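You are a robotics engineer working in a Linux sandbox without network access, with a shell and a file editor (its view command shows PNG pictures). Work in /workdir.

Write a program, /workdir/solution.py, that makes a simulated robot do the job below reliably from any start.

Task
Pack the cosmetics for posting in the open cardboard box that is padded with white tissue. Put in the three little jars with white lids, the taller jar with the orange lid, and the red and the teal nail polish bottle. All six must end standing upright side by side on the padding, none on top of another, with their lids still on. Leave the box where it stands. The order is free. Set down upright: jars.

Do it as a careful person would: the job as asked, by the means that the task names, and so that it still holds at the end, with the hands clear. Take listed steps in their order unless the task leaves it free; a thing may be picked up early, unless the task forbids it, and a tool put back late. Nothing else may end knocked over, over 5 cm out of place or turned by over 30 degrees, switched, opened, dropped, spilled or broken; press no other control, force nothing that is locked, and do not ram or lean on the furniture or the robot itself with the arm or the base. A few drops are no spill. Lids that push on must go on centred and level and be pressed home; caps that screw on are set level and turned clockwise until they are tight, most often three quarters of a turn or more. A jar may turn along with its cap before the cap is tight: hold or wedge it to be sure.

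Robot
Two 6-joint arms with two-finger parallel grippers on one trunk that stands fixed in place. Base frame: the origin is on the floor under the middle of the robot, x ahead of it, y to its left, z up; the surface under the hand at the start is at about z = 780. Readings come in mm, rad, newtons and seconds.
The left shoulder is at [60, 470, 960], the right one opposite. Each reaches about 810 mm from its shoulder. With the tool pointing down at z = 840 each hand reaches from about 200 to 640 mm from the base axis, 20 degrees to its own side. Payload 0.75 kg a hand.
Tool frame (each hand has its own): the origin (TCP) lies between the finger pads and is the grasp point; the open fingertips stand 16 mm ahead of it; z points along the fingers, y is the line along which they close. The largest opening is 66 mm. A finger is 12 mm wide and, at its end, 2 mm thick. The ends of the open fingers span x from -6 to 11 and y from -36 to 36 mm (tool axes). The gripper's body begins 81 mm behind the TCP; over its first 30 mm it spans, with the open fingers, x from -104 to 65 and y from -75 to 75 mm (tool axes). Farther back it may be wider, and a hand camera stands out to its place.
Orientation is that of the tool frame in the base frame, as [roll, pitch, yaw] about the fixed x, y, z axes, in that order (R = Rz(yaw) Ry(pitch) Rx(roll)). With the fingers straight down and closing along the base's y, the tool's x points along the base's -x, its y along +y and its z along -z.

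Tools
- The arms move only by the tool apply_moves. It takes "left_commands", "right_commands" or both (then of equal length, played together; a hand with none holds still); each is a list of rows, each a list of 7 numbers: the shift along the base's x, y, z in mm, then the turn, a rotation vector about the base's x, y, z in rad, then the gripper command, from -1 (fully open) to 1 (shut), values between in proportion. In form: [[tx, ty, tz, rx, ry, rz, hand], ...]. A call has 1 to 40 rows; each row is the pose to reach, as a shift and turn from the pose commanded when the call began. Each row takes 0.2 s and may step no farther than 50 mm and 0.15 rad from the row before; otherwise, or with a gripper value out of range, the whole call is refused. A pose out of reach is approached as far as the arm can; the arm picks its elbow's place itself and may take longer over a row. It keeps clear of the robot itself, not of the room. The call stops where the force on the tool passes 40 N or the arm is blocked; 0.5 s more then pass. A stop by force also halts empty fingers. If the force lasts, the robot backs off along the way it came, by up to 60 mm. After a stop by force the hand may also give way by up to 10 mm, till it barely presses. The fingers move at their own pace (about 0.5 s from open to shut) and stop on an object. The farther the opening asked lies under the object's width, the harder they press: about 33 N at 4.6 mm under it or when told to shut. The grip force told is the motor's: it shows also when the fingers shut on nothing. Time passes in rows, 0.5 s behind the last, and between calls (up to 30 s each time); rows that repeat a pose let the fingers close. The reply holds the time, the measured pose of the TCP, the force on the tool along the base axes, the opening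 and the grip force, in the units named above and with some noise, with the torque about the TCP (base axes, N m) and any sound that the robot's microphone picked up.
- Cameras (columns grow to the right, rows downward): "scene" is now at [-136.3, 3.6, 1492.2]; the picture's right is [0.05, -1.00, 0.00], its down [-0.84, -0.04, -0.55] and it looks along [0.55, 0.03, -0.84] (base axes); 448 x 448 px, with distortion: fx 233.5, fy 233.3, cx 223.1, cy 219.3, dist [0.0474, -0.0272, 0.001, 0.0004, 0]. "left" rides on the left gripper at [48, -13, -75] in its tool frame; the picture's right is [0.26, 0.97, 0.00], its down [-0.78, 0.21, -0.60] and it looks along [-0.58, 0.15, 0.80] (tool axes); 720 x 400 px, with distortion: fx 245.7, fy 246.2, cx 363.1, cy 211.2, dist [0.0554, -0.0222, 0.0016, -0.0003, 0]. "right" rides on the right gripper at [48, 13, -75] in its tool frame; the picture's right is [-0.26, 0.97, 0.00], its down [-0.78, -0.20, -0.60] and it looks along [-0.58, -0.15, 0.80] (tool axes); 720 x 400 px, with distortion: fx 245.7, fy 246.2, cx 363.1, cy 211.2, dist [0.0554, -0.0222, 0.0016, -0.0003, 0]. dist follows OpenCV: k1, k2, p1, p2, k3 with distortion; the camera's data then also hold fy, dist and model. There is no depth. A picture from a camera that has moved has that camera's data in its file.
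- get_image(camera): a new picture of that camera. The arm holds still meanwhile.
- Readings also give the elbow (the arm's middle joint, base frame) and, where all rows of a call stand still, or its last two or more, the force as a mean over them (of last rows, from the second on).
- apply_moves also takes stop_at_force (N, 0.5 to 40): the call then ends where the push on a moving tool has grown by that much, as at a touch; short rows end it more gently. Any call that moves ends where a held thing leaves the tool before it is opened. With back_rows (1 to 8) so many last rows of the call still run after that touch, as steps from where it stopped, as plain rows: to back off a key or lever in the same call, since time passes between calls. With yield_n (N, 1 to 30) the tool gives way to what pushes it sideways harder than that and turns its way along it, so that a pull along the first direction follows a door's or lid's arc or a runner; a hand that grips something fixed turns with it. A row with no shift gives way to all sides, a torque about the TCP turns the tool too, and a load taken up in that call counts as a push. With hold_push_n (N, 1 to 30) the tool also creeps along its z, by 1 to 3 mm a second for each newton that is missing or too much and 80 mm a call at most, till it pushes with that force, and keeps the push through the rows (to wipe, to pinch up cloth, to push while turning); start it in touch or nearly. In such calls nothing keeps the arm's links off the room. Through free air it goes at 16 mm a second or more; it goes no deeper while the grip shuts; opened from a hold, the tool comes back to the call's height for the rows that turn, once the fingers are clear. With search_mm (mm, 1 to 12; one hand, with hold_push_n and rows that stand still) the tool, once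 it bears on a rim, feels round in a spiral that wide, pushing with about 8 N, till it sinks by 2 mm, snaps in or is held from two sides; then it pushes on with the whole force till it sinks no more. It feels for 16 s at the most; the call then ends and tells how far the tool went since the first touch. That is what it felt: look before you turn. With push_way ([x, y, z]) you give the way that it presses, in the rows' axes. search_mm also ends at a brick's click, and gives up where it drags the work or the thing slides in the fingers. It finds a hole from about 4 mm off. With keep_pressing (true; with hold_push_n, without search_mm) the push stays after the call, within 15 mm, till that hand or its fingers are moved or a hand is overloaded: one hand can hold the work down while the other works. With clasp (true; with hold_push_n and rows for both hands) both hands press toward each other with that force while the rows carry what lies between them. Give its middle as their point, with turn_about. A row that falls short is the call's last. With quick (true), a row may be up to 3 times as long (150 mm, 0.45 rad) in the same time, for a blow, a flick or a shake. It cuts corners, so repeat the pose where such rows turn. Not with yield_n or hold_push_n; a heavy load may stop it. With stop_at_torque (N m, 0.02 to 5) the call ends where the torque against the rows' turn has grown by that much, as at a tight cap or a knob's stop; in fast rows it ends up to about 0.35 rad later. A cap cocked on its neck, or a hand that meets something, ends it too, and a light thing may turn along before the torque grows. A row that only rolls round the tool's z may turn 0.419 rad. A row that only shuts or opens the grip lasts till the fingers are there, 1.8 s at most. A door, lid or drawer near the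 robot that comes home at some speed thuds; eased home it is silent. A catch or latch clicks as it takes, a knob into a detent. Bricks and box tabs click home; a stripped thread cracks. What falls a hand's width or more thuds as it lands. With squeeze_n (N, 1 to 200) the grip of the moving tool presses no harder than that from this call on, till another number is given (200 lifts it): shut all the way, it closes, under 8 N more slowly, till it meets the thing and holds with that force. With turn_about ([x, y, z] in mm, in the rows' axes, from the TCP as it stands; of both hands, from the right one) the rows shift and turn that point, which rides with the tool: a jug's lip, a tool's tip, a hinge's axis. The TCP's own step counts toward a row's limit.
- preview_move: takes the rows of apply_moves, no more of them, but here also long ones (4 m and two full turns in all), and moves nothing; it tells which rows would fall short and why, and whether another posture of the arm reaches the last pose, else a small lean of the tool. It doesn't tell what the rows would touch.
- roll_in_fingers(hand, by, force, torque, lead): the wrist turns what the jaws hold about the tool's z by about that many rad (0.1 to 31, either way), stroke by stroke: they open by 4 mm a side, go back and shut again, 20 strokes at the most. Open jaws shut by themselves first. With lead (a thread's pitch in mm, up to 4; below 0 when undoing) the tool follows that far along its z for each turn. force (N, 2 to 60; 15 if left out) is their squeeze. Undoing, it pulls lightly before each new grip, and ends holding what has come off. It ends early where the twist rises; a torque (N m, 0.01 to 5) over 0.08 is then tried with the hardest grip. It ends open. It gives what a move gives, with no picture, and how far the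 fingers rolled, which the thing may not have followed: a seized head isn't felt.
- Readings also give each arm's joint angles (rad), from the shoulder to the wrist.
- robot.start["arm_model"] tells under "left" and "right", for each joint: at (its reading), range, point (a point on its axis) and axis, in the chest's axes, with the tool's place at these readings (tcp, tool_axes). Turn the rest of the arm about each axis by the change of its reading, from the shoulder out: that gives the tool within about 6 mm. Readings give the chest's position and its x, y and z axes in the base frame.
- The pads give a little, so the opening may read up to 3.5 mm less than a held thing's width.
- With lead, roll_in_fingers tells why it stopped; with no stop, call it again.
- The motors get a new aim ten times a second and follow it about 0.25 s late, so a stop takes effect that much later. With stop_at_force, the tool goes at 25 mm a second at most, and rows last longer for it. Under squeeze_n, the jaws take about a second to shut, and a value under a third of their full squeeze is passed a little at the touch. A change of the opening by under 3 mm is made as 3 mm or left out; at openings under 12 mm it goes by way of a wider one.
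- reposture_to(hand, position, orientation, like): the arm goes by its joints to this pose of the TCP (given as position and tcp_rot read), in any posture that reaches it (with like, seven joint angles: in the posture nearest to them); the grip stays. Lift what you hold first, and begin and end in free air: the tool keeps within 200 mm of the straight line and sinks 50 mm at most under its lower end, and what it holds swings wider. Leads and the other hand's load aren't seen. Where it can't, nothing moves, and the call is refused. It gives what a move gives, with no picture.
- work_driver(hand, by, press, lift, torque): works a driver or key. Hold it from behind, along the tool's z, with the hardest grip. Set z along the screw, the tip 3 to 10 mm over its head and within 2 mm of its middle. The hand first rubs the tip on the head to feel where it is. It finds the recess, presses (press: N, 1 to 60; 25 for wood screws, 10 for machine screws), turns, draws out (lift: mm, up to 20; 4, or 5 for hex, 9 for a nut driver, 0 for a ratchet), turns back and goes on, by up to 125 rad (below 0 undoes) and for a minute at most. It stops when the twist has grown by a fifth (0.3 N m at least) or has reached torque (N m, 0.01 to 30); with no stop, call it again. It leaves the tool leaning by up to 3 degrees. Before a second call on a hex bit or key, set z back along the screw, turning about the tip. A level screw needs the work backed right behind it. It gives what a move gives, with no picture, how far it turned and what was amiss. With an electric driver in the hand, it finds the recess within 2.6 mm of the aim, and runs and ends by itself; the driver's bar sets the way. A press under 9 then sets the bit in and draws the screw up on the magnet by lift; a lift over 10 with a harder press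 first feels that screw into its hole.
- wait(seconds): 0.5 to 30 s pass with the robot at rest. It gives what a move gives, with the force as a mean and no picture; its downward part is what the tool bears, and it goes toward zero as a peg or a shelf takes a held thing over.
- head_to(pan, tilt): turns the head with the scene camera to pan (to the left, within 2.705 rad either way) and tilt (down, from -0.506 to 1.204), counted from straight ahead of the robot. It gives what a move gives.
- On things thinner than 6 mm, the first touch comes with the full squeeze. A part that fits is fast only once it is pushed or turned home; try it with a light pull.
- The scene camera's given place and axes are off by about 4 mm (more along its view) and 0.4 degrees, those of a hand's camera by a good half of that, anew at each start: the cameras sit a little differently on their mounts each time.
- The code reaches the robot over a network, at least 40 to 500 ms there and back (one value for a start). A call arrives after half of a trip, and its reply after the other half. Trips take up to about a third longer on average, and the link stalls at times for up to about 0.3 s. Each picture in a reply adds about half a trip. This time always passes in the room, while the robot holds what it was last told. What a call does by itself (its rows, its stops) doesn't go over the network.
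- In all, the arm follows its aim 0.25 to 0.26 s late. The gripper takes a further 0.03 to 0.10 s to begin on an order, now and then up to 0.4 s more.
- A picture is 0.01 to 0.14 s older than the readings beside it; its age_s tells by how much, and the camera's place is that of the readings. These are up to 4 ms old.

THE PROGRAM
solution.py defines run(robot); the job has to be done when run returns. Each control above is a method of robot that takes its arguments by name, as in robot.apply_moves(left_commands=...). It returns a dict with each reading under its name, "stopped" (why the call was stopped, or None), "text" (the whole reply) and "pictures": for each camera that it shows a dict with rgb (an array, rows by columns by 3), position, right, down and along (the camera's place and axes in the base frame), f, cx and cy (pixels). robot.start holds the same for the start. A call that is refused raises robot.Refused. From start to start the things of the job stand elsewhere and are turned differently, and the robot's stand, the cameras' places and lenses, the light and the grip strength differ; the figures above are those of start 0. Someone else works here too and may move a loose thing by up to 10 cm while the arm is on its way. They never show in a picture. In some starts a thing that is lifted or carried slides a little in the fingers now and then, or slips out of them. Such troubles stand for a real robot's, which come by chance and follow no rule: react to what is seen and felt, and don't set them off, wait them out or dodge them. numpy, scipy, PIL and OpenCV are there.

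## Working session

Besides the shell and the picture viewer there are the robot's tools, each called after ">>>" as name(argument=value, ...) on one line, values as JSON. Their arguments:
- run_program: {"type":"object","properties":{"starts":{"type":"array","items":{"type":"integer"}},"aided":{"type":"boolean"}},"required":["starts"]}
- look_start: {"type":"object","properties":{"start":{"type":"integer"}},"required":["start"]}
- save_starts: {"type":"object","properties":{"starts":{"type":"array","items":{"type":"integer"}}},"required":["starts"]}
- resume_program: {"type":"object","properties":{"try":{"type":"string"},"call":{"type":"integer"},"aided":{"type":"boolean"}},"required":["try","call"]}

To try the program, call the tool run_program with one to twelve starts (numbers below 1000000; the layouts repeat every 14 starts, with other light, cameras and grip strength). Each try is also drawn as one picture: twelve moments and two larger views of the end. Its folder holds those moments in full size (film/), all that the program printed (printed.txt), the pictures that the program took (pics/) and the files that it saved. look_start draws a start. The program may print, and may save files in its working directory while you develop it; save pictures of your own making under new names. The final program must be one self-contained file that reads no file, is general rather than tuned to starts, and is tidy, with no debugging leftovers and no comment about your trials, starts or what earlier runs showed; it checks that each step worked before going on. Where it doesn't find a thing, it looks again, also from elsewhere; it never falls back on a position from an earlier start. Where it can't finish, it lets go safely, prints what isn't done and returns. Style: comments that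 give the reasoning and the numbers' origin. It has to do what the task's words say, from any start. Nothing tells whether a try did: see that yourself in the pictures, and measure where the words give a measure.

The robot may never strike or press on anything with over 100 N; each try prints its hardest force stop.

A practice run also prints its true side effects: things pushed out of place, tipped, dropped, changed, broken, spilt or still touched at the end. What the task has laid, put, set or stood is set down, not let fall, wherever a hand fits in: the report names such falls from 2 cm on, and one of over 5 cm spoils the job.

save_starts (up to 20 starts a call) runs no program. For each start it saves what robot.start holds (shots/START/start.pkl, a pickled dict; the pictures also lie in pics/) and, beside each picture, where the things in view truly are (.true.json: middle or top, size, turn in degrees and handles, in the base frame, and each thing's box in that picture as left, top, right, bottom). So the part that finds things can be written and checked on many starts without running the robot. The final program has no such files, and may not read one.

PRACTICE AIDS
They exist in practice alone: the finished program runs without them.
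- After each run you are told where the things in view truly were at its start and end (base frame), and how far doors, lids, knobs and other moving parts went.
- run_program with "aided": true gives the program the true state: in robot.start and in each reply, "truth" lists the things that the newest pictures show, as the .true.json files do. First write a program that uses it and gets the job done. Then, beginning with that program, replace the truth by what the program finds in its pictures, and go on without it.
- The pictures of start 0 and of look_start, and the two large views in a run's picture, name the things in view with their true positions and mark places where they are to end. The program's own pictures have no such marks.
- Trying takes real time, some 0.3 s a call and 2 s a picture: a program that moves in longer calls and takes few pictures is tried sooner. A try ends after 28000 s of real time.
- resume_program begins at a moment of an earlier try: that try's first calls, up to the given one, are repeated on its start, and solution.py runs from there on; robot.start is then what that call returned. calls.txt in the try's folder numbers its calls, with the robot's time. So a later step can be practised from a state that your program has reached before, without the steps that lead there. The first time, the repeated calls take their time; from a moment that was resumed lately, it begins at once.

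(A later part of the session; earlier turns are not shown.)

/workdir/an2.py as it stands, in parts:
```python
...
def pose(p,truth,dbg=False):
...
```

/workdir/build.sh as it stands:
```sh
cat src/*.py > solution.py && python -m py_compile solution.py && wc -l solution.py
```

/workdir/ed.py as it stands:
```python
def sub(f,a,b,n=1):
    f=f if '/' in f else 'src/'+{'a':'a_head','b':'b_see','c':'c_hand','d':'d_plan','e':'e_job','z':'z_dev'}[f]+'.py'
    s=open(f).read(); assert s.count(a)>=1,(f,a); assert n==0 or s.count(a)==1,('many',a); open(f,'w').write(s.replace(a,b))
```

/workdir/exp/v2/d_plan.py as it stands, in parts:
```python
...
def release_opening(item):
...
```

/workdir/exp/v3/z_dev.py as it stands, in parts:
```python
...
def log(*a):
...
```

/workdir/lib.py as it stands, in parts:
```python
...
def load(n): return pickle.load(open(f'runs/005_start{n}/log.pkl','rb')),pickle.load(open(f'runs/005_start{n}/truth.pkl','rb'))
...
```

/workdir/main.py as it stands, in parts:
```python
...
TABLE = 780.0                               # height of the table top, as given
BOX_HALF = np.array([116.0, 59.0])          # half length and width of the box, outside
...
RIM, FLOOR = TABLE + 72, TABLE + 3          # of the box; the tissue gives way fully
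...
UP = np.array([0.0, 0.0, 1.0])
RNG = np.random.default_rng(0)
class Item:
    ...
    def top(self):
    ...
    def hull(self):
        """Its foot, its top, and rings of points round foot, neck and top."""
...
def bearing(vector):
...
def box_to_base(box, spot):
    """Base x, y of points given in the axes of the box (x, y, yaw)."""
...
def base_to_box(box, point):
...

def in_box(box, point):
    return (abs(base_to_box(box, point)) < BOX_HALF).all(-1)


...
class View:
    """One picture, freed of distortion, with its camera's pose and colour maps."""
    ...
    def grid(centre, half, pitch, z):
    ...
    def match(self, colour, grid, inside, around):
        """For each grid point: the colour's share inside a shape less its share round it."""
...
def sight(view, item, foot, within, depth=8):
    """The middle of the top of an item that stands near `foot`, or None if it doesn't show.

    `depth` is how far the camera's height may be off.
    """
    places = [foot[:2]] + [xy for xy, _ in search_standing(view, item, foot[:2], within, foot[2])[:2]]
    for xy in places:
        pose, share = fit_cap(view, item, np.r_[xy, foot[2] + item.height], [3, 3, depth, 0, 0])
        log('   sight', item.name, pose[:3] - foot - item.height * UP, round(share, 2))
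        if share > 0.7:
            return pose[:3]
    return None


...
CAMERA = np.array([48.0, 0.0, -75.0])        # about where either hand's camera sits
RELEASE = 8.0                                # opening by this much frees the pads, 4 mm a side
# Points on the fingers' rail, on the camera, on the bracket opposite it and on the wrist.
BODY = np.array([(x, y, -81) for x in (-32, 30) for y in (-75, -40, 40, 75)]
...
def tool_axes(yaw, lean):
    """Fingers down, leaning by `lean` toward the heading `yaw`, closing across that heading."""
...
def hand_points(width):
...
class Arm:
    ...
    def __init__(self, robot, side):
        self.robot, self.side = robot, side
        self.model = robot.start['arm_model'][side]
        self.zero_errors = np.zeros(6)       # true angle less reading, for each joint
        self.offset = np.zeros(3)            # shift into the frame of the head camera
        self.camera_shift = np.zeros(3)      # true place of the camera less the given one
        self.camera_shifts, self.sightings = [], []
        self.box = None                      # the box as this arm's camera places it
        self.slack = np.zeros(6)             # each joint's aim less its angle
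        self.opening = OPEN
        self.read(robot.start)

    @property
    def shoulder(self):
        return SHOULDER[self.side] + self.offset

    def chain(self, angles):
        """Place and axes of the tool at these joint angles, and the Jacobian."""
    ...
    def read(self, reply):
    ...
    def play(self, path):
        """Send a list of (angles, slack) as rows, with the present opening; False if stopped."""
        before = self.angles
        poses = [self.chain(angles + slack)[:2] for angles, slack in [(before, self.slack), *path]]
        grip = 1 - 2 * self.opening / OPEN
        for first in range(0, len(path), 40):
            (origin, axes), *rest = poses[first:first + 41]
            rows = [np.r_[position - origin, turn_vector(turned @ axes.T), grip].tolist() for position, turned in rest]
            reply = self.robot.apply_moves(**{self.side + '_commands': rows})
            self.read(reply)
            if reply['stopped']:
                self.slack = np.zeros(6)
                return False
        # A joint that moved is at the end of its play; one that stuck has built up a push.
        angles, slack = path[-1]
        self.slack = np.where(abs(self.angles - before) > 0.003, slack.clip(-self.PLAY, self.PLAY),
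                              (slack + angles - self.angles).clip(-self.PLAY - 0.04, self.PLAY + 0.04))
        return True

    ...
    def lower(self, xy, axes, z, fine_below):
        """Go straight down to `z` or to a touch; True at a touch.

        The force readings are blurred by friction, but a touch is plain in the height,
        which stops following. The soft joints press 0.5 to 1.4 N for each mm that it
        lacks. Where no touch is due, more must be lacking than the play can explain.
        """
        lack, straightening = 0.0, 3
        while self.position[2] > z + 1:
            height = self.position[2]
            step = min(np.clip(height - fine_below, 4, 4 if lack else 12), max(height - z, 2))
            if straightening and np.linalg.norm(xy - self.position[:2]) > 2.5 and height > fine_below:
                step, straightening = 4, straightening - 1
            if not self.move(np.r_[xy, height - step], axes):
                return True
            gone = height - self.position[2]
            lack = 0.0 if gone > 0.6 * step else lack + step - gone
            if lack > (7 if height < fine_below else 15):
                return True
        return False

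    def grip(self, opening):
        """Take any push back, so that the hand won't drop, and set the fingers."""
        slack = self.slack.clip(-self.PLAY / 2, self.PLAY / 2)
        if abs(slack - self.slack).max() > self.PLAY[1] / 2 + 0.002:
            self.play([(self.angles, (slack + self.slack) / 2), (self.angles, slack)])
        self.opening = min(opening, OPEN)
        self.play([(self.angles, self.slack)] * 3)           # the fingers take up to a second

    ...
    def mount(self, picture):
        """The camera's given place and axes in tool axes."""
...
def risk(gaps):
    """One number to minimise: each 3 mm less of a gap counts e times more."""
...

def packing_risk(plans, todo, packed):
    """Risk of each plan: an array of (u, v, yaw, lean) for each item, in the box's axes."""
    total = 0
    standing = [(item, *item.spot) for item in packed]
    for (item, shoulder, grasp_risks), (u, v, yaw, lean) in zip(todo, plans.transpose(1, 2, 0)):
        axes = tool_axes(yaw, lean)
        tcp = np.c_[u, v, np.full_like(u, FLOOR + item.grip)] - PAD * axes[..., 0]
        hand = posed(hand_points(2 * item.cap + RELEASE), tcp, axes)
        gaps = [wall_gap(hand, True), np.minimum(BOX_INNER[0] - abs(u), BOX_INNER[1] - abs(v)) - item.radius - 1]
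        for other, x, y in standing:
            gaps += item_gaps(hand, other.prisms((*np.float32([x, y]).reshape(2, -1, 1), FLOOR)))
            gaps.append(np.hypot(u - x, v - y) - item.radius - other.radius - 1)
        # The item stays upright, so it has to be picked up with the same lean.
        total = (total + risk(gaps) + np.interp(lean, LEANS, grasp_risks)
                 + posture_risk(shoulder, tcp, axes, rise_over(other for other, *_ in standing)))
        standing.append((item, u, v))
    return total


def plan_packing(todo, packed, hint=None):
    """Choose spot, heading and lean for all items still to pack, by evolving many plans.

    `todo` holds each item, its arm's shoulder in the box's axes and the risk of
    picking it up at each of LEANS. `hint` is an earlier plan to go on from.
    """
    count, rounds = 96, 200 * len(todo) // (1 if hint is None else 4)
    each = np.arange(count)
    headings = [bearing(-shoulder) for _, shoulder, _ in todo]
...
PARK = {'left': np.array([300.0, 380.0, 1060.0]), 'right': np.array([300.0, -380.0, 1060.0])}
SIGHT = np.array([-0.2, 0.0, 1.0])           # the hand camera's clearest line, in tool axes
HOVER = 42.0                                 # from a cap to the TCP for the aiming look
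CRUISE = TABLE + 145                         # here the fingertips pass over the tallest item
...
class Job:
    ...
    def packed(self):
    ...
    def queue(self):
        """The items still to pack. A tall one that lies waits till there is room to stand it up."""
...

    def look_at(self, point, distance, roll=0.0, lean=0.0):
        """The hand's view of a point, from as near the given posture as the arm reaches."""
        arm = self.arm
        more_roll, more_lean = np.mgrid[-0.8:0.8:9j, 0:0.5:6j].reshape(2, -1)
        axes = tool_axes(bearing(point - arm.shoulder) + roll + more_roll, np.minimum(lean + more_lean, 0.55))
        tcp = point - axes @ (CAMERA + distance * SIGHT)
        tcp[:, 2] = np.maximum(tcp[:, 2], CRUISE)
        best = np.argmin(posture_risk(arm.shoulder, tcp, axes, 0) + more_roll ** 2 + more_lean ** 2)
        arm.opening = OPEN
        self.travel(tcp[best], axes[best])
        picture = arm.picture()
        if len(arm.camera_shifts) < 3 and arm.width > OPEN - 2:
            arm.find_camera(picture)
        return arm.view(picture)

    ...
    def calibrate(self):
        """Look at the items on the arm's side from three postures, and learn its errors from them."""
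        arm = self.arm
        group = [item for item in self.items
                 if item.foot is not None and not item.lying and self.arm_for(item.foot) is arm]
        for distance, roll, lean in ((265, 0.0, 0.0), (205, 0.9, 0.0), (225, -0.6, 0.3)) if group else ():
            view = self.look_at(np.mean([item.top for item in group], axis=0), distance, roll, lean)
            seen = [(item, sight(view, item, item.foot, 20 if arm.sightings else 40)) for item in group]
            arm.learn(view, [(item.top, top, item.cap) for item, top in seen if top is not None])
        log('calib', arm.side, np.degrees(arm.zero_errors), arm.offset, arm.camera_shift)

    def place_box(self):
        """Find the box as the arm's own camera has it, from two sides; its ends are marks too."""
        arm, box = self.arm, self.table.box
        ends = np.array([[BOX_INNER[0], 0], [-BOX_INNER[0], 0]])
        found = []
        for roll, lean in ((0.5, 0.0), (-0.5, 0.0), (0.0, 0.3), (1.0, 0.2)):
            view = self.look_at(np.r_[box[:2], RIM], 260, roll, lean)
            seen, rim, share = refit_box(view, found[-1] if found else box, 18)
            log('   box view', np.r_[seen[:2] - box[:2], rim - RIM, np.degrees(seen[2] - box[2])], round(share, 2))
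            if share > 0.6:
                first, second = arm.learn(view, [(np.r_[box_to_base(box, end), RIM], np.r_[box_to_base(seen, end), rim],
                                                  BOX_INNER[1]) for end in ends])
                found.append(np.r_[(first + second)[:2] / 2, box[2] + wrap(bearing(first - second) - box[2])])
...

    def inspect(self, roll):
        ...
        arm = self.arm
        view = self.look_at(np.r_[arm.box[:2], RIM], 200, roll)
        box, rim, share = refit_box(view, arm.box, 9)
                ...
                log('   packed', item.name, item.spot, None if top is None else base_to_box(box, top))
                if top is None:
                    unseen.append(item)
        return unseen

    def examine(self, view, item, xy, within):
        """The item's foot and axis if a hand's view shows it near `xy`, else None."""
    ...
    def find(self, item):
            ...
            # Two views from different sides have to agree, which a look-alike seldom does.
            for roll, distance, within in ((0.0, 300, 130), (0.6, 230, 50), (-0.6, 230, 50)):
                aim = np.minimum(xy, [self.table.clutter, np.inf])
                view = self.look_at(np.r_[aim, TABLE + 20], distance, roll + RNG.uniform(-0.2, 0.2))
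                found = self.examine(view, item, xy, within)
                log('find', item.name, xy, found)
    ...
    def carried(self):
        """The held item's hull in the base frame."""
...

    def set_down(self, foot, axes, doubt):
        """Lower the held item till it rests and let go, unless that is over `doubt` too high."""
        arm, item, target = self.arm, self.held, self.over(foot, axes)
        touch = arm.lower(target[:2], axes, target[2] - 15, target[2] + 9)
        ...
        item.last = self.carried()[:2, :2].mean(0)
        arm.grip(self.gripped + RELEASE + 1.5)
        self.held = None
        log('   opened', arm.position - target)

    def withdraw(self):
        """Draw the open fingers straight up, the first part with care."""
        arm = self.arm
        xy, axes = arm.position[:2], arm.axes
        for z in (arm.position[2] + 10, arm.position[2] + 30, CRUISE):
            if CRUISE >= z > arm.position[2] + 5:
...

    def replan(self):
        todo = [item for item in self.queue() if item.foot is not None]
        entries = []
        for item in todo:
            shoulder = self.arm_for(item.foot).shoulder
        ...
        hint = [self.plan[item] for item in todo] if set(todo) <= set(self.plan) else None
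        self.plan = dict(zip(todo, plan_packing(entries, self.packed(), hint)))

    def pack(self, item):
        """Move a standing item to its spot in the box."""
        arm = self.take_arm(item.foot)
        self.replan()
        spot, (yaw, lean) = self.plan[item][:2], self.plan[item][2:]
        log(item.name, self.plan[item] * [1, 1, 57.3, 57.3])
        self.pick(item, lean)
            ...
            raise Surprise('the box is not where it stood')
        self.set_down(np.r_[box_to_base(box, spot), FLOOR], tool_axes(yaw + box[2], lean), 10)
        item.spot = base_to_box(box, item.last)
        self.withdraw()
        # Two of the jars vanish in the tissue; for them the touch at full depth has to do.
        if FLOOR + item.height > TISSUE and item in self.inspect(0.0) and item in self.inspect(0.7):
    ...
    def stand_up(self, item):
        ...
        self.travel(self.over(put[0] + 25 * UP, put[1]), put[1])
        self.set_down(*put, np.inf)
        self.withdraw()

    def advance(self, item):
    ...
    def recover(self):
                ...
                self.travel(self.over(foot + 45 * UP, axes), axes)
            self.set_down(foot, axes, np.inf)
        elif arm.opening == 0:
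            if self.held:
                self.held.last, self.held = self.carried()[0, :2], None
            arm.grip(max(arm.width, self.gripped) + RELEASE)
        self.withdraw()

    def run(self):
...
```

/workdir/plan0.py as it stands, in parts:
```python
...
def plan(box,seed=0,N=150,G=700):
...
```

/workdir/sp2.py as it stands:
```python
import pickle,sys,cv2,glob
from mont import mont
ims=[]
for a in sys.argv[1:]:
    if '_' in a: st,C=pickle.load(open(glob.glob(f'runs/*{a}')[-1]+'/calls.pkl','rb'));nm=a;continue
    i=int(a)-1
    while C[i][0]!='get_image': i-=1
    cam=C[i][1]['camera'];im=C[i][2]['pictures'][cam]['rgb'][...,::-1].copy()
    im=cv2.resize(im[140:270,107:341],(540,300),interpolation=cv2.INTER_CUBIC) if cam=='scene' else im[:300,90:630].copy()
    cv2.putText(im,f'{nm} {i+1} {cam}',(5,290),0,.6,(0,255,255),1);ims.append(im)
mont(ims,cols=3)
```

```bash
cd /workdir && python - <<'E'
from ed import sub
# --- aiming of looks
sub('c','''        self.read(robot.start)

''','''        self.read(robot.start)
        # The hand's picture ends about along the tool's z. This is the normal of that edge.
        picture = robot.start['pictures'][side]
        edge = self.mount(picture)[1] @ [0, 1, 0.9 * picture['cy'] / picture['fy']]
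        self.picture_edge = edge / edge[0]

''')
sub('e','''SIGHT = np.array([-0.2, 0.0, 1.0])           # the hand camera's clearest line, in tool axes
''','')
sub('e','''    def look_at(self, point, distance, roll=0.0, lean=0.0):
        """The hand's view of a point, from as near the given posture as the arm reaches."""
        arm = self.arm
        more_roll, more_lean = np.mgrid[-0.8:0.8:9j, 0:0.5:6j].reshape(2, -1)
        axes = tool_axes(bearing(point - arm.shoulder) + roll + more_roll, np.minimum(lean + more_lean, 0.55))
        tcp = point - axes @ (CAMERA + distance * SIGHT)
''','''    def look_at(self, points, distance, roll=0.0, lean=0.0):
        """The hand's view of some points, from as near the given posture as the arm reaches."""
        arm, middle = self.arm, points.mean(0)
        more_roll, more_lean = np.mgrid[-0.8:0.8:9j, 0:0.5:6j].reshape(2, -1)
        axes = tool_axes(bearing(middle - arm.shoulder) + roll + more_roll, np.minimum(lean + more_lean, 0.55))
        # The points go to the picture's upper edge, as far from the fingers as they can.
        aside = (((points - middle) @ axes + [0, 0, distance]) @ arm.picture_edge).max(1)
        tcp = middle + axes[..., 0] * aside[:, None] - axes @ (CAMERA + [0, 0, distance])
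''')
sub('e','''            view = self.look_at(np.mean([item.top for item in group], axis=0), distance, roll, lean)
''','''            view = self.look_at(np.vstack([item.hull() for item in group]), distance, roll, lean)
''')
sub('e','((265, 0.0, 0.0), (205, 0.9, 0.0), (225, -0.6, 0.3))','((280, 0.0, 0.0), (220, 0.9, 0.0), (240, -0.6, 0.3))')
sub('e','self.look_at(np.r_[box[:2], RIM], 260, roll, lean)','self.look_at(rim_corners(box), 230, roll, lean)')
sub('e','self.look_at(np.r_[arm.box[:2], RIM], 200, roll)','self.look_at(rim_corners(arm.box), 200, roll)')
sub('e','''                aim = np.minimum(xy, [self.table.clutter, np.inf])
                view = self.look_at(np.r_[aim, TABLE + 20], distance, roll + RNG.uniform(-0.2, 0.2))
''','''                # The hand stays before the things at the back, some of which are tall.
                area = View.grid(np.minimum(xy, [self.table.clutter, np.inf]), within, within, TABLE + 20)
                view = self.look_at(area.reshape(-1, 3), distance, roll + RNG.uniform(-0.2, 0.2))
''')
sub('e','((0.0, 300, 130), (0.6, 230, 50), (-0.6, 230, 50))','((0.0, 280, 110), (0.6, 220, 50), (-0.6, 220, 50))')
sub('a','''def in_box(box, point):''','''def rim_corners(box):
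    return np.c_[box_to_base(box, BOX_HALF * [[1, 1], [1, -1], [-1, -1], [-1, 1]]), np.full(4, RIM)]


def in_box(box, point):''')
sub('b','''        log('   sight', item.name, pose[:3] - foot - item.height * UP, round(share, 2))
        if share > 0.7:''','''        log('   sight', item.name, pose[:3] - foot - item.height * UP, round(share, 2))
        if share > 0.6:''')
sub('e','''                if top is None:
                    unseen.append(item)
''','''                if top is None:
                    unseen.append(item)
                else:
                    item.spot, item.last, item.in_doubt = base_to_box(box, top), top[:2], False
''')
# --- release
sub('c','''        self.slack = np.where(abs(self.angles - before) > 0.003, slack.clip(-self.PLAY, self.PLAY),
                              (slack + angles - self.angles).clip(-self.PLAY - 0.04, self.PLAY + 0.04))
''','''        self.push = (slack + angles - self.angles).clip(-self.PLAY - 0.04, self.PLAY + 0.04)
        self.slack = np.where(abs(self.angles - before) > 0.003, slack.clip(-self.PLAY, self.PLAY), self.push)
''')
sub('c','''        self.slack = np.zeros(6)             # each joint's aim less its angle
''','''        self.slack = self.push = np.zeros(6)         # each joint's aim less its angle
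''')
sub('c','''            if lack > (7 if height < fine_below else 15):
''','''            if lack:                         # against a hindrance even a joint that moves is strained
                self.slack = self.push
            if lack > (7 if height < fine_below else 15):
''')
sub('c','''        if abs(slack - self.slack).max() > self.PLAY[1] / 2 + 0.002:
''','''        if (abs(self.slack) > self.PLAY + 0.004).any():
''')
sub('c','''RELEASE = 8.0                                # opening by this much frees the pads, 4 mm a side
''','''RELEASE = 9.0                                # the least opening beyond an item that frees it
''')
sub('d','def packing_risk(plans, todo, packed):','def packing_risk(plans, todo, packed, release=RELEASE):')
sub('d','hand_points(2 * item.cap + RELEASE)','hand_points(2 * item.cap + release)')
sub('d','''def plan_packing(todo''','''def release_opening(step, entry, packed):
    """How wide to open in the box, so as to touch neither the item nor what is round it."""
    releases = np.arange(RELEASE, 18, 2)
    risks = [packing_risk(step[None, None], [entry], packed, release) + 2 * risk([release / 2]) for release in releases]
    return 2 * entry[0].cap + releases[np.argmin(risks)]


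def plan_packing(todo''')
sub('e','''    def set_down(self, foot, axes, doubt):
        """Lower the held item till it rests and let go, unless that is over `doubt` too high."""
''','''    def set_down(self, foot, axes, opening, doubt=np.inf):
        """Lower the held item till it rests and leave it, unless that is over `doubt` too high."""
''')
sub('e','''        arm.grip(self.gripped + RELEASE + 1.5)
        self.held = None
        log('   opened', arm.position - target)

    def withdraw(self):
        """Draw the open fingers straight up, the first part with care."""
        arm = self.arm
        xy, axes = arm.position[:2], arm.axes
''','''        self.let_go(opening)

    def let_go(self, opening):
        """Open, and draw the fingers straight up from where they held, the first part with care."""
        arm = self.arm
        xy, axes = arm.position[:2], arm.axes
        log('   before', arm.position)
        arm.grip(opening)
        self.held = None
        log('   opened', arm.position[:2] - xy, arm.position[2], opening)
''')
sub('e','''    def replan(self):
        todo = [item for item in self.queue() if item.foot is not None]
''','''    def replan(self):
        """Plan for all that are left; returns the next one's step and its opening for letting go."""
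        todo = [item for item in self.queue() if item.foot is not None]
''')
sub('e','''        self.plan = dict(zip(todo, plan_packing(entries, self.packed(), hint)))
''','''        self.plan = dict(zip(todo, plan_packing(entries, self.packed(), hint)))
        return self.plan[todo[0]], release_opening(self.plan[todo[0]], entries[0], self.packed())
''')
sub('e','''        self.replan()
        spot, (yaw, lean) = self.plan[item][:2], self.plan[item][2:]
''','''        step, opening = self.replan()
        spot, (yaw, lean) = step[:2], step[2:]
''')
sub('e','''        self.set_down(np.r_[box_to_base(box, spot), FLOOR], tool_axes(yaw + box[2], lean), 10)
        item.spot = base_to_box(box, item.last)
        self.withdraw()
''','''        self.set_down(np.r_[box_to_base(box, spot), FLOOR], tool_axes(yaw + box[2], lean), opening, 10)
        item.spot = base_to_box(box, item.last)
''')
sub('e','''        self.set_down(*put, np.inf)
        self.withdraw()
''','''        self.set_down(*put, width + 20)
''')
sub('e','''            self.set_down(foot, axes, np.inf)
        elif arm.opening == 0:
            if self.held:
                self.held.last, self.held = self.carried()[0, :2], None
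            arm.grip(max(arm.width, self.gripped) + RELEASE)
        self.withdraw()
''','''            self.set_down(foot, axes, self.gripped + 18)
            return
        if self.held:
            self.held.last = self.carried()[0, :2]
        self.let_go(arm.opening or max(arm.width, self.gripped) + 12)
''')
E
sh build.sh; cat > acc.py <<'E'
"""True placement errors (at release), later shifts, tilts and box shifts, from the call-by-call truth."""
import pickle,glob,sys,re,numpy as np
np.set_printoptions(suppress=True,precision=0,linewidth=250)
NAMES=['lip balm','brow wax','eye cream','red nail polish','teal nail polish','night cream']
E_=[]
for d in sorted(sum([glob.glob(f'runs/{a}*' if '_' in a else f'runs/{a}_start*') for a in sys.argv[1:]],[])):
    try: st,C=pickle.load(open(d+'/calls.pkl','rb'))
    except Exception: print(d,'no calls');continue
    if 'truth' not in st: continue
    L=open(d+'/log.txt').read().split('\n');out=[];cur=None
    def track(name,i0):
        return [t for c in C[i0:] for t in c[2].get('truth',[]) if t['name']==name and 'centre' in t]
    B=track('tissue box',0);b0=B[0]
    for l in L:
        m=re.match(r'\[(\d+)\] (%s) \[(.*)\]'%'|'.join(NAMES),l)
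        if m: cur=(m[2],np.array(m[3].split(),float));ib=None
        m=re.match(r'\[(\d+)\] survey \[\s*\S+\s+\S+\s+(\S+)\s*\]',l)
        if m: yaw_est=float(m[2])
        m=re.match(r'\[(\d+)\]    box \[.* (\S+)$',l)
        if m: ib=int(m[1]);share=m[2]
        if 'SURPRISE' in l: ib=None
        m=re.match(r'\[(\d+)\]    opened',l)
        if m and ib:
            T=track(cur[0]+' cap',int(m[1])-1);b=(track('tissue box',int(m[1])-1) or B)[0];ib=None
            if not T: continue
            a=np.radians(b['yaw'])
            if np.cos(a-yaw_est)<0:a+=np.pi
            R=np.array([[np.cos(a),-np.sin(a)],[np.sin(a),np.cos(a)]]);e=(np.array(T[0]['centre'][:2])-b['centre'][:2])@R-cur[1][:2];E_.append(e)
            mv=np.linalg.norm(np.subtract(T[-1]['centre'],T[0]['centre'])[:2]);tl=max(t['tilt'] for t in T)
            out.append(f"{cur[0][:3]}[{e[0]:.0f} {e[1]:.0f}]"+(f"s{share}" if float(share)<.9 else '')+(f" MOVED{mv:.0f}" if mv>2.5 else '')+(f" TILT{tl}>{T[-1]['tilt']}" if tl>3 else ''))
    mv=np.linalg.norm(np.subtract(B[-1]['centre'],b0['centre'])[:2])
    print(d[5:],' '.join(out),f'| BOX{mv:.0f}' if mv>1.5 else '')
E_=np.array(E_);np.set_printoptions(precision=1);print(len(E_),'rms',np.sqrt((E_**2).mean(0)),'max',abs(E_).max(0))
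E
python acc.py 011
```

```text
1369 solution.py
011_start1 lip[-1 -4] bro[-0 -4] eye[1 -4] red[2 1] tea[-2 1] nig[0 0] 
011_start2 lip[1 -3] bro[-0 -2] eye[-1 -4] red[2 -2] MOVED4 tea[2 1] nig[2 2] 
011_start4 lip[-6 -1] bro[-2 -1] eye[-2 -3] red[-0 1] tea[-2 -6] nig[-0 -3] 
011_start6 lip[-11 -1] MOVED6 bro[-2 -3] MOVED4 eye[-4 1]s0.84 red[-1 -4] tea[-4 -2] nig[-2 -3] MOVED12 TILT8>0 | BOX4
24 rms [3.1 2.8] max [10.6  5.5]
```

>>> run_program(starts=[6,4,20,23,25,27], aided=true)

```text
start 6: the program ran to its end; ended at 411 s after 249 calls; force stops 0; side effects: none; picture: runs/012_start6/film.png
truly, at the start (base frame, mm): eye cream jar middle [400.0, 140.0, 798.0], turned -90.0 degrees; tissue box top [371.0, -83.0, 783.0], turned -19.0 degrees; brow wax jar middle [310.0, 140.0, 793.0], turned -90.0 degrees; lip balm jar middle [350.0, 210.0, 791.0], turned -90.0 degrees; red nail polish bottle middle [400.0, -220.0, 809.0], turned -90.0 degrees; teal nail polish bottle middle [310.0, -220.0, 809.0], turned -90.0 degrees; night cream jar middle [350.0, -300.0, 822.0], turned -90.0 degrees; eye cream cap middle [400.0, 140.0, 813.0], turned -90.0 degrees; brow wax cap middle [310.0, 140.0, 803.0], turned -90.0 degrees; teal nail polish cap middle [310.0, -220.0, 836.0], turned -90.0 degrees; night cream cap middle [350.0, -300.0, 862.0], turned -90.0 degrees; red nail polish cap middle [400.0, -220.0, 836.0], turned -90.0 degrees; lip balm cap middle [350.0, 210.0, 799.0], turned -90.0 degrees; tissue box middle [371.0, -83.0, 816.0], turned -19.0 degrees; hair roller middle [537.0, 195.0, 805.0], turned -90.0 degrees; sponge middle [575.0, 40.0, 796.0]
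truly, at the end (base frame, mm): tissue box top [370.0, -79.0, 783.0], turned -19.0 degrees; red nail polish bottle middle [345.0, -44.0, 812.0], turned -64.0 degrees; teal nail polish bottle middle [448.0, -75.0, 812.0], turned -111.0 degrees; night cream jar middle [427.0, -118.0, 825.0], turned -52.0 degrees; hair roller middle [545.0, 295.0, 805.0], turned -90.0 degrees; night cream cap middle [427.0, -118.0, 865.0], turned -52.0 degrees; brush soap middle [538.0, -400.0, 790.0], turned -90.0 degrees; straightener jaw middle [616.0, 385.0, 828.0], turned to 10.0 degrees (shut 10.0, open 0.0); hair roller middle [537.0, 195.0, 805.0], turned -90.0 degrees; eye cream cap middle [339.0, -93.0, 816.0], turned -101.0 degrees; hair roller middle [600.0, 245.0, 805.0], turned -90.0 degrees; towel drawer middle [436.0, 402.0, 663.0], slid to 0.0 (shut 0.0, open 328.0); teal nail polish cap middle [448.0, -75.0, 839.0], turned -111.0 degrees; tissue box middle [370.0, -79.0, 816.0], turned -19.0 degrees; red nail polish cap middle [345.0, -44.0, 839.0], turned -64.0 degrees; gel pot middle [560.0, -215.0, 793.0], turned -90.0 degrees
truly, parts that move: straightener jaw turns from 10 (shut) to 0 (open) degrees: 10 at the start, 10 to 10 on the way, 10 at the end; towel drawer slides from 0 (shut) to 328 (open) mm: 0 at the start, 0 to 0 on the way, 0 at the end; nail kit drawer slides from 0 (shut) to 328 (open) mm: 0 at the start, 0 to 0 on the way, 0 at the end
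Not sure: the teal nail polish was set into the box but is not seen standing there.

start 4: the program ran to its end; ended at 333 s after 224 calls; force stops 0; side effects: none; picture: runs/012_start4/film.png
truly, at the start (base frame, mm): eye cream jar middle [350.0, 240.0, 798.0], turned -90.0 degrees; tissue box top [275.0, 82.0, 783.0], turned -91.0 degrees; lip balm jar middle [300.0, 310.0, 791.0], turned -90.0 degrees; red nail polish bottle middle [350.0, -120.0, 809.0], turned -90.0 degrees; teal nail polish bottle middle [260.0, -120.0, 809.0], turned -90.0 degrees; night cream jar middle [300.0, -200.0, 822.0], turned -90.0 degrees; red nail polish cap middle [350.0, -120.0, 836.0], turned -90.0 degrees; night cream cap middle [300.0, -200.0, 862.0], turned -90.0 degrees; teal nail polish cap middle [260.0, -120.0, 836.0], turned -90.0 degrees; tissue box middle [275.0, 82.0, 816.0], turned -91.0 degrees; gel pot middle [510.0, -115.0, 793.0], turned -90.0 degrees; nail tip stand middle [510.0, -35.0, 797.0], turned -90.0 degrees; nail tip stand middle [510.0, 45.0, 797.0], turned -90.0 degrees; eye cream cap middle [350.0, 240.0, 813.0], turned -90.0 degrees; nail lamp key middle [645.0, -75.0, 872.0], slid to -0.0 (shut 0.0, open 2.0); brow wax cap middle [260.0, 240.0, 803.0], turned -90.0 degrees
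truly, at the end (base frame, mm): tissue box top [277.0, 83.0, 783.0], turned -92.0 degrees; red nail polish bottle middle [302.0, 29.0, 812.0], turned -147.0 degrees; teal nail polish bottle middle [264.0, 1.0, 812.0], turned -101.0 degrees; night cream jar middle [261.0, 58.0, 825.0], turned -133.0 degrees; hair roller middle [495.0, 395.0, 805.0], turned -90.0 degrees; hair roller middle [487.0, 295.0, 805.0], turned -90.0 degrees; eye cream cap middle [283.0, 155.0, 816.0], turned -73.0 degrees; brush soap middle [488.0, -300.0, 790.0], turned -90.0 degrees; hair roller middle [550.0, 345.0, 805.0], turned -90.0 degrees; straightener jaw middle [566.0, 485.0, 828.0], turned to 10.0 degrees (shut 10.0, open 0.0); hair roller middle [538.0, 235.0, 805.0], turned -90.0 degrees; night cream cap middle [261.0, 58.0, 865.0], turned -133.0 degrees; rinsing bowl middle [585.0, -415.0, 825.0], turned -90.0 degrees; brow wax cap middle [305.0, 96.0, 806.0], turned -3.0 degrees; tissue box middle [277.0, 83.0, 816.0], turned -92.0 degrees; red nail polish cap middle [302.0, 29.0, 839.0], turned -147.0 degrees
truly, parts that move: nail lamp key slides from 0 (shut) to 2 (open) mm: -0 at the start, -0 to -0 on the way, -0 at the end; straightener jaw turns from 10 (shut) to 0 (open) degrees: 10 at the start, 10 to 10 on the way, 10 at the end; towel drawer slides from 0 (shut) to 328 (open) mm: 0 at the start, 0 to 0 on the way, 0 at the end

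start 20: the program ran to its end; ended at 357 s after 225 calls; force stops 0; side effects: none; picture: runs/012_start20/film.png
truly, at the start (base frame, mm): eye cream jar middle [400.0, 140.0, 798.0], turned -90.0 degrees; tissue box top [371.0, -83.0, 783.0], turned -19.0 degrees; brow wax jar middle [310.0, 140.0, 793.0], turned -90.0 degrees; lip balm jar middle [350.0, 210.0, 791.0], turned -90.0 degrees; red nail polish bottle middle [400.0, -220.0, 809.0], turned -90.0 degrees; teal nail polish bottle middle [310.0, -220.0, 809.0], turned -90.0 degrees; night cream jar middle [350.0, -300.0, 822.0], turned -90.0 degrees; brow wax cap middle [310.0, 140.0, 803.0], turned -90.0 degrees; teal nail polish cap middle [310.0, -220.0, 836.0], turned -90.0 degrees; night cream cap middle [350.0, -300.0, 862.0], turned -90.0 degrees; eye cream cap middle [400.0, 140.0, 813.0], turned -90.0 degrees; red nail polish cap middle [400.0, -220.0, 836.0], turned -90.0 degrees; lip balm cap middle [350.0, 210.0, 799.0], turned -90.0 degrees; tissue box middle [371.0, -83.0, 816.0], turned -19.0 degrees; hair roller middle [537.0, 195.0, 805.0], turned -90.0 degrees; sponge middle [575.0, 40.0, 796.0]
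truly, at the end (base frame, mm): tissue box top [369.0, -80.0, 783.0], turned -19.0 degrees; red nail polish bottle middle [431.0, -125.0, 812.0], turned -65.0 degrees; teal nail polish bottle middle [384.0, -109.0, 812.0], turned -100.0 degrees; night cream jar middle [422.0, -71.0, 825.0], turned -49.0 degrees; teal nail polish cap middle [384.0, -109.0, 839.0], turned -100.0 degrees; brush soap middle [538.0, -400.0, 790.0], turned -90.0 degrees; red nail polish cap middle [431.0, -125.0, 839.0], turned -65.0 degrees; hair roller middle [545.0, 295.0, 805.0], turned -90.0 degrees; eye cream cap middle [334.0, -96.0, 816.0], turned -99.0 degrees; night cream cap middle [422.0, -71.0, 865.0], turned -49.0 degrees; hair roller middle [537.0, 195.0, 805.0], turned -90.0 degrees; straightener jaw middle [616.0, 385.0, 828.0], turned to 10.0 degrees (shut 10.0, open 0.0); tissue box middle [369.0, -80.0, 816.0], turned -19.0 degrees; gel pot middle [560.0, -215.0, 793.0], turned -90.0 degrees; brow wax cap middle [298.0, -53.0, 806.0], turned -70.0 degrees; hair roller middle [600.0, 245.0, 805.0], turned -90.0 degrees
truly, parts that move: straightener jaw turns from 10 (shut) to 0 (open) degrees: 10 at the start, 10 to 10 on the way, 10 at the end; towel drawer slides from 0 (shut) to 328 (open) mm: 0 at the start, 0 to 0 on the way, 0 at the end; nail kit drawer slides from 0 (shut) to 328 (open) mm: 0 at the start, 0 to 0 on the way, 0 at the end

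start 23: the program ran to its end; ended at 507 s after 281 calls; force stops 0; side effects: none; picture: runs/012_start23/film.png
truly, at the start (base frame, mm): eye cream jar middle [400.0, 140.0, 798.0], turned -90.0 degrees; tissue box top [348.0, -31.0, 783.0], turned 106.0 degrees; brow wax jar middle [310.0, 140.0, 793.0], turned -90.0 degrees; lip balm jar middle [350.0, 210.0, 791.0], turned -90.0 degrees; red nail polish bottle middle [400.0, -220.0, 809.0], turned -90.0 degrees; teal nail polish bottle middle [310.0, -220.0, 809.0], turned -90.0 degrees; night cream jar middle [350.0, -300.0, 822.0], turned -90.0 degrees; night cream cap middle [350.0, -300.0, 862.0], turned -90.0 degrees; teal nail polish cap middle [310.0, -220.0, 836.0], turned -90.0 degrees; red nail polish cap middle [400.0, -220.0, 836.0], turned -90.0 degrees; eye cream cap middle [400.0, 140.0, 813.0], turned -90.0 degrees; brow wax cap middle [310.0, 140.0, 803.0], turned -90.0 degrees; tissue box middle [348.0, -31.0, 816.0], turned 106.0 degrees; lip balm cap middle [350.0, 210.0, 799.0], turned -90.0 degrees; hair roller middle [537.0, 195.0, 805.0], turned -90.0 degrees; gel pot middle [560.0, -215.0, 793.0], turned -90.0 degrees
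truly, at the end (base frame, mm): tissue box top [348.0, -31.0, 783.0], turned 106.0 degrees; red nail polish bottle middle [376.0, -34.0, 812.0], turned 155.0 degrees; teal nail polish bottle middle [386.0, -99.0, 812.0], turned -64.0 degrees; night cream jar middle [342.0, -74.0, 825.0], turned -108.0 degrees; night cream cap middle [342.0, -74.0, 865.0], turned -108.0 degrees; teal nail polish cap middle [386.0, -99.0, 839.0], turned -64.0 degrees; brush soap middle [538.0, -400.0, 790.0], turned -90.0 degrees; hair roller middle [545.0, 295.0, 805.0], turned -90.0 degrees; straightener jaw middle [616.0, 385.0, 828.0], turned to 10.0 degrees (shut 10.0, open 0.0); hair roller middle [537.0, 195.0, 805.0], turned -90.0 degrees; red nail polish cap middle [376.0, -34.0, 839.0], turned 155.0 degrees; gel pot middle [560.0, -215.0, 793.0], turned -90.0 degrees; hair roller middle [600.0, 245.0, 805.0], turned -90.0 degrees; eye cream cap middle [326.0, 41.0, 816.0], turned -63.0 degrees; towel drawer middle [436.0, 402.0, 663.0], slid to 0.0 (shut 0.0, open 328.0); tissue box middle [348.0, -31.0, 816.0], turned 106.0 degrees
truly, parts that move: straightener jaw turns from 10 (shut) to 0 (open) degrees: 10 at the start, 10 to 10 on the way, 10 at the end; towel drawer slides from 0 (shut) to 328 (open) mm: 0 at the start, 0 to 0 on the way, 0 at the end; nail kit drawer slides from 0 (shut) to 328 (open) mm: 0 at the start, 0 to 0 on the way, 0 at the end; nail lamp key slides from 0 (shut) to 2 (open) mm: -0 at the start, -0 to -0 on the way, -0 at the end
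Looking again: the red nail polish came loose or was caught as it was lifted

start 25: the program ran to its end; ended at 638 s after 388 calls; force stops 0; side effects: none; picture: runs/012_start25/film.png
truly, at the start (base frame, mm): eye cream jar middle [350.0, 190.0, 798.0], turned -90.0 degrees; tissue box top [301.0, -5.0, 783.0], turned -113.0 degrees; brow wax jar middle [260.0, 190.0, 793.0], turned -90.0 degrees; lip balm jar middle [300.0, 260.0, 791.0], turned -90.0 degrees; red nail polish bottle middle [350.0, -170.0, 809.0], turned -90.0 degrees; teal nail polish bottle middle [260.0, -170.0, 809.0], turned -90.0 degrees; night cream jar middle [300.0, -250.0, 822.0], turned -90.0 degrees; red nail polish cap middle [350.0, -170.0, 836.0], turned -90.0 degrees; teal nail polish cap middle [260.0, -170.0, 836.0], turned -90.0 degrees; night cream cap middle [300.0, -250.0, 862.0], turned -90.0 degrees; eye cream cap middle [350.0, 190.0, 813.0], turned -90.0 degrees; lip balm cap middle [300.0, 260.0, 799.0], turned -90.0 degrees; brow wax cap middle [260.0, 190.0, 803.0], turned -90.0 degrees; hair roller middle [487.0, 245.0, 805.0], turned -90.0 degrees; tissue box middle [301.0, -5.0, 816.0], turned -113.0 degrees; hair roller middle [538.0, 185.0, 805.0], turned -90.0 degrees
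truly, at the end (base frame, mm): eye cream jar middle [350.0, 190.0, 798.0], turned -90.0 degrees; tissue box top [301.0, -5.0, 783.0], turned -113.0 degrees; red nail polish bottle middle [324.0, -1.0, 812.0], turned 91.0 degrees; teal nail polish bottle middle [260.0, -71.0, 812.0], turned -97.0 degrees; night cream jar middle [325.0, 58.0, 825.0], turned -62.0 degrees; eye cream cap middle [350.0, 190.0, 813.0], turned -90.0 degrees; hair roller middle [495.0, 345.0, 805.0], turned -90.0 degrees; brush soap middle [488.0, -350.0, 790.0], turned -90.0 degrees; hair roller middle [489.0, 249.0, 805.0], turned -89.0 degrees; straightener jaw middle [566.0, 435.0, 828.0], turned to 10.0 degrees (shut 10.0, open 0.0); hair roller middle [550.0, 295.0, 805.0], turned -90.0 degrees; night cream cap middle [325.0, 58.0, 865.0], turned -62.0 degrees; rinsing bowl middle [585.0, -465.0, 825.0], turned -90.0 degrees; teal nail polish cap middle [260.0, -71.0, 839.0], turned -97.0 degrees; hair roller middle [538.0, 185.0, 805.0], turned -90.0 degrees; heat mat middle [590.0, 435.0, 781.0], turned -90.0 degrees
truly, parts that move: straightener jaw turns from 10 (shut) to 0 (open) degrees: 10 at the start, 10 to 10 on the way, 10 at the end; roller heater lid turns from 0 (shut) to 100 (open) degrees: -0 at the start, -0 to -0 on the way, -0 at the end; roller heater key slides from 0 (shut) to 2 (open) mm: -0 at the start, -0 to -0 on the way, -0 at the end; nail lamp key slides from 0 (shut) to 2 (open) mm: -0 at the start, -0 to -0 on the way, -0 at the end; nail kit drawer slides from 0 (shut) to 328 (open) mm: 0 at the start, 0 to 0 on the way, 0 at the end; claw clip jaw turns from 0 (shut) to 38 (open) degrees: -0 at the start, -0 to -0 on the way, -0 at the end
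Looking again: the fingers did not close on the eye cream
Looking again: the fingers did not close on the eye cream
Looking again: the fingers did not close on the eye cream
Looking again: the fingers did not close on the eye cream
Looking again: the fingers did not close on the eye cream
Looking again: the fingers did not close on the eye cream
Looking again: the fingers did not close on the eye cream
Looking again: the fingers did not close on the eye cream
Not done: the eye cream is not in the box.

start 27: the program ran to its end; ended at 368 s after 224 calls; force stops 0; side effects: none; picture: runs/012_start27/film.png
truly, at the start (base frame, mm): eye cream jar middle [350.0, 240.0, 798.0], turned -90.0 degrees; tissue box top [346.0, 48.0, 783.0], turned -125.0 degrees; brow wax jar middle [260.0, 240.0, 793.0], turned -90.0 degrees; lip balm jar middle [300.0, 310.0, 791.0], turned -90.0 degrees; red nail polish bottle middle [350.0, -120.0, 809.0], turned -90.0 degrees; teal nail polish bottle middle [260.0, -120.0, 809.0], turned -90.0 degrees; night cream jar middle [300.0, -200.0, 822.0], turned -90.0 degrees; teal nail polish cap middle [260.0, -120.0, 836.0], turned -90.0 degrees; red nail polish cap middle [350.0, -120.0, 836.0], turned -90.0 degrees; night cream cap middle [300.0, -200.0, 862.0], turned -90.0 degrees; tissue box middle [346.0, 48.0, 816.0], turned -125.0 degrees; eye cream cap middle [350.0, 240.0, 813.0], turned -90.0 degrees; brow wax cap middle [260.0, 240.0, 803.0], turned -90.0 degrees; lip balm cap middle [300.0, 310.0, 799.0], turned -90.0 degrees; nail tip stand middle [510.0, -35.0, 797.0], turned -90.0 degrees; gel pot middle [510.0, -115.0, 793.0], turned -90.0 degrees
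truly, at the end (base frame, mm): tissue box top [347.0, 48.0, 783.0], turned -125.0 degrees; red nail polish bottle middle [311.0, 36.0, 812.0], turned -95.0 degrees; teal nail polish bottle middle [356.0, 16.0, 812.0], turned -117.0 degrees; night cream jar middle [310.0, -15.0, 825.0], turned -85.0 degrees; hair roller middle [495.0, 395.0, 805.0], turned -90.0 degrees; hair roller middle [487.0, 295.0, 805.0], turned -90.0 degrees; brush soap middle [488.0, -300.0, 790.0], turned -90.0 degrees; hair roller middle [550.0, 345.0, 805.0], turned -90.0 degrees; straightener jaw middle [566.0, 485.0, 828.0], turned to 10.0 degrees (shut 10.0, open 0.0); eye cream cap middle [391.0, 106.0, 816.0], turned 25.0 degrees; hair roller middle [538.0, 235.0, 805.0], turned -90.0 degrees; rinsing bowl middle [585.0, -415.0, 825.0], turned -90.0 degrees; brow wax cap middle [343.0, 75.0, 806.0], turned -120.0 degrees; red nail polish cap middle [311.0, 36.0, 839.0], turned -95.0 degrees; heat mat middle [590.0, 485.0, 781.0], turned -90.0 degrees; sponge middle [525.0, 140.0, 796.0]
truly, parts that move: towel drawer slides from 0 (shut) to 328 (open) mm: 0 at the start, 0 to 0 on the way, 0 at the end; straightener jaw turns from 10 (shut) to 0 (open) degrees: 10 at the start, 10 to 10 on the way, 10 at the end
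```

```bash
cd /workdir && python acc.py 012; echo; sed -n 1,200p runs/012_start25/log.txt | grep -vE " up " | cut -c1-200 | head -75; echo; grep -vE " up |sight" runs/012_start23/log.txt | sed -n '/SURPRISE/,$p' | cut -c1-220 | grep -E "SURP|find|lying|turning|touch|width|pos err|opened|END"
```

```text
012_start20 lip[-6 4] bro[-6 -2] eye[-5 0] red[0 -4] tea[-2 -3] nig[-1 -4] | BOX4
012_start23 lip[-2 0] bro[-0 -0] eye[-4 1] tea[4 -1] nig[4 -3] red[2 -2] 
012_start25 lip[-0 -3] bro[-1 -2] red[1 0] tea[2 -2] nig[-2 1] 
012_start27 lip[-2 -5] bro[-1 -5] eye[-3 -2] red[1 -2] tea[2 -3] nig[2 -2] 
012_start4 lip[-3 -4] bro[-4 -5] eye[-6 -3]s0.89 red[-3 -2] tea[-1 -5] nig[-3 -4] | BOX2
012_start6 lip[-5 2]s0.80 bro[-6 -4] MOVED10 eye[-17 -0] red[-3 0] tea[0 -1] nig[0 -3] | BOX4
35 rms [4.2 2.9] max [16.7  5.4]

[4] survey [299.9  -6.5   1.2] [('lip balm', ([298.3, 263.2, 780. ])), ('brow wax', ([258.4, 193.4, 780. ])), ('eye cream', ([494.3, 253. , 780. ])), ('red nail polish', ([ 347.6, -165.3,  780. ])), (
[6]    sight lip balm [ 8.5 -7.3 -1.1] 1.00
[6]    sight brow wax [ 8.5 -8.2 -3.7] 0.96
[6]    sight eye cream [ 1.4 -5.4 11.7] 0.17
[6]    sight eye cream [ 16.  -14.6  -2.9] 1.00
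[8]    sight lip balm [-2.4  0.3  0.9] 0.96
[8]    sight brow wax [-0.7 -1.  -0.4] 1.00
[8]    sight eye cream [7.  4.5 1.8] 1.00
[10]    sight lip balm [-1.3  1.4 -2.3] 0.98
[10]    sight brow wax [-0.6  0.5 -1.4] 0.97
[10]    sight eye cream [0. 0. 0.] 0.00
[10] calib left [-0.5  0.8 -1.   1.2  2.2  0.2] [ 0.8  6.7 -0.1] [-2.7  1.   0.3]
[12]    box view [-0.   2.7 -7.5  0.6] 1.00
[14]    box view [-0.3  0.4 -5.   0.4] 0.96
[14] calib box left [-0.7 -0.2 -0.2  1.3  1.6 -0.1] [-0.6  5.6 -0.7] [0.1 1.2]
[14]    plan risk 0.69
[14] lip balm [-44.5 -21.5 -89.9  10.4]
[17]    sight lip balm [-1.4  1.7  0.5] 1.00
[17]    top [-1.4  1.3  0.4]
[22]    pos err [-0.8 -0.7 -1. ]
[23]    width 36.20
[25]    in hand [0.4 0.3 0.3] 1.00 width 36.20 [1.0, 1.0, 0.5, 0.44]
[27]    in hand [-0.7  1.3  0.8] 0.79 width 36.20 [0.79, 0.77, 0.47, 0.44]
[27]    box [ 0.9  2.2  0.2 -0.2] 1.00
[40]    touch True [ 0.7 -1.5  0.2]
[40]    before [307.5 -55.  805.6]
[42]    opened [-0.5  1.3] 806.64 55.00
[45]    plan risk 0.55
[45] brow wax [-24.   22.8 -90.3  -7.3]
[48]    sight brow wax [-1.5  0.4  0.4] 1.00
[48]    top [-1.3  0.   0.3]
[53]    pos err [ 0.1  0.8 -0.5]
[55]    width 38.60
[57]    in hand [-0.2  0.2  1. ] 0.79 width 38.60 [0.79, 0.42, 0.37, 0.42]
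[59]    in hand [0.1 0.3 0.3] 0.90 width 38.60 [0.9, 0.9, 0.37, 0.47]
[59]    box [0.5 2.9 0.4 0.1] 1.00
[70]    touch True [ 0.  -0.3  0.1]
[70]    before [272.1 -17.3 806.4]
[72]    opened [-0.5  0.3] 806.22 57.00
[75]    plan risk 0.45
[75] eye cream [ 17.7 -22.1 -89.9  10.2]
[78]    sight eye cream [-5.4 -3.9  3.1] 0.71
[78]    top [-3.5 -1.9  1.7]
[85]    pos err [ 1.4 -0.6  0.1]
[86]    width 38.20
[86] SURPRISE the fingers did not close on the eye cream
[86]    before [493.9 250.2 810.2]
[87]    opened [-1.   0.8] 810.01 50.60
[93] survey [299.9  -6.5   1.2] [('lip balm', None), ('brow wax', None), ('eye cream', None), ('red nail polish', None), ('teal nail polish', ([ 259.9, -165.4,  780. ])), ('night cream', ([ 299. , -24
[95]    sight eye cream [  4.7  -0.5 -10.9] 1.00
[95] find eye cream [490.8 251.1] (([495.5, 248.6, 780. ]), ([0., 0., 1.]))
[97]    sight eye cream [ 2.1  0.9 -7.3] 1.00
[97] find eye cream [495.5 248.6] (([489.7, 253.5, 780. ]), ([0., 0., 1.]))
[100]    sight teal nail polish [-1.2 -6.7 -3.7] 0.92
[100]    sight night cream [ 1.5 -7.2 -1.7] 0.90
[102]    sight teal nail polish [-0.2  3.3 -4.2] 1.00
[102]    sight night cream [ 1.2 -0.5  0.3] 1.00
[104]    sight teal nail polish [-0.9  0.7  0.7] 0.96
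[104]    sight night cream [ 0.7 -0.6 -0.6] 1.00
[104] calib right [ 0.1 -0.2 -0.1  0.1 -0.7  0.5] [-2.7  1.7  0.1] [-1.5  0.7  1.1]
[106]    box view [ 0.6  8.2 -1.2 -0.2] 0.99
[108]    box view [ 2.6  5.7 -1.  -0. ] 0.95
[108] calib box right [-0.   0.2 -0.6  0.3 -0.6  0.4] [-3.8 -1.2  0.2] [1.1 6.4]
[110]    sight red nail polish [ 6.3  3.8 -1.6] 1.00
[110] find red nail polish [ 347.6 -165.3] (([ 351.9, -163.6,  780. ]), ([0., 0., 1.]))
[112]    sight red nail polish [ 0.5 -1.8 -2.7] 1.00
[112] find red nail polish [ 351.9 -163.6] (([ 350.4, -165.3,  780. ]), ([0., 0., 1.]))
[113]    plan risk 0.46
[113] eye cream [ 17.5 -22.  -89.9  10.1]
[116]    sight eye cream [-0.9  0.8  0.8] 0.73
[116]    top [-0.7  0.4  0.6]
[122]    pos err [ 0.7 -0.5  0.1]
[124]    width 38.00
[124] SURPRISE the fingers did not close on the eye cream
[124]    before [495.5 250.7 811.1]

[131] SURPRISE the red nail polish came loose or was caught as it was lifted
[132]    opened [-0.2  0.3] 932.39 28.70
[137]    lying fits [(([ 416.5, -254.1,  795.5]), ([ 0.5, -0.8,  0. ]), 0.41744866967201233)]
[137] find red nail polish [ 410.2 -224.8] (([ 416.5, -254.1,  795.5]), ([ 0.5, -0.8,  0. ]))
[139]    lying fits [(([ 414.4, -253. ,  795.5]), ([ 0.6, -0.8,  0. ]), 0.591690182685852)]
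[139] find red nail polish [ 435.5 -284.7] (([ 414.4, -253. ,  795.5]), ([ 0.6, -0.8,  0. ]))
[148]    pos err [ 1.  -1.1 -0.2]
[149]    width 17.10
[151]    in hand [0.3 0.1 1.8] 0.94 width 17.10 [0.94, 0.94, 0.07, 0.03]
[153]    in hand [0.3 0.2 2.3] 0.78 width 17.10 [0.78, 0.52, 0.29, 0.32]
[165]    touch True [ 2.3  2.4 -0.8]
[167]    opened [-0.  -0.1] 842.10 35.00
[184]    pos err [-0.5  0.7 -1.2]
[186]    width 46.00
[188]    in hand [0.7 0.2 1.1] 0.97 width 46.00 [0.97, 0.43, 0.0, 0.03]
[190]    in hand [ 1.3 -0.5  1.3] 0.83 width 46.00 [0.83, 0.42, 0.06, 0.09]
[201]    touch True [2.  1.5 1.5]
[203]    opened [-0.3 -0.1] 855.49 66.00
[210]    lying fits [(([ 416.8, -253.6,  795.5]), ([ 0.5, -0.8,  0. ]), 0.558691143989563)]
[210] find red nail polish [ 435.8 -283.3] (([ 416.8, -253.6,  795.5]), ([ 0.5, -0.8,  0. ]))
[212]    lying fits [(([ 415.3, -253. ,  795.5]), ([ 0.6, -0.8,  0. ]), 0.6468226313591003)]
[212] find red nail polish [ 436.3 -283.9] (([ 415.3, -253. ,  795.5]), ([ 0.6, -0.8,  0. ]))
[212]    turning risk 0.53 0.07
[212] turning red nail polish True 31.00 [ 428.9 -272.   802.4] [124.7  47.9] [ 327.8 -319.8  780. ] [-31.7 -42.1]
[220]    pos err [ 0.2  0.6 -0.3]
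[221]    width 30.00
[233]    touch True [-0.3  0.2  0.9]
[235]    opened [-0.1 -0.5] 803.26 51.00
[241] find red nail polish [ 327.6 -319.7] (([ 332. , -320.8,  780. ]), ([0., 0., 1.]))
[243] find red nail polish [ 332.  -320.8] (([ 330.1, -319.4,  780. ]), ([0., 0., 1.]))
[252]    pos err [-0.6 -0.2 -0.5]
[253]    width 17.10
[255]    in hand [0.3 0.1 1. ] 0.68 width 17.10 [0.68, 0.59, 0.25, 0.24]
[257]    in hand [-0.8 -1.   2.2] 0.78 width 17.10 [0.78, 0.47, 0.47, 0.44]
[271]    touch True [2.3 1.4 1.3]
[273]    opened [ 0.2 -0.5] 844.21 35.00
[281] END real 491 s, clock [507.1]
```

```bash
cd /workdir && python sp2.py 012_start25 4 93 6 8 78 95 97 12 14
```

```text
(no output)
```

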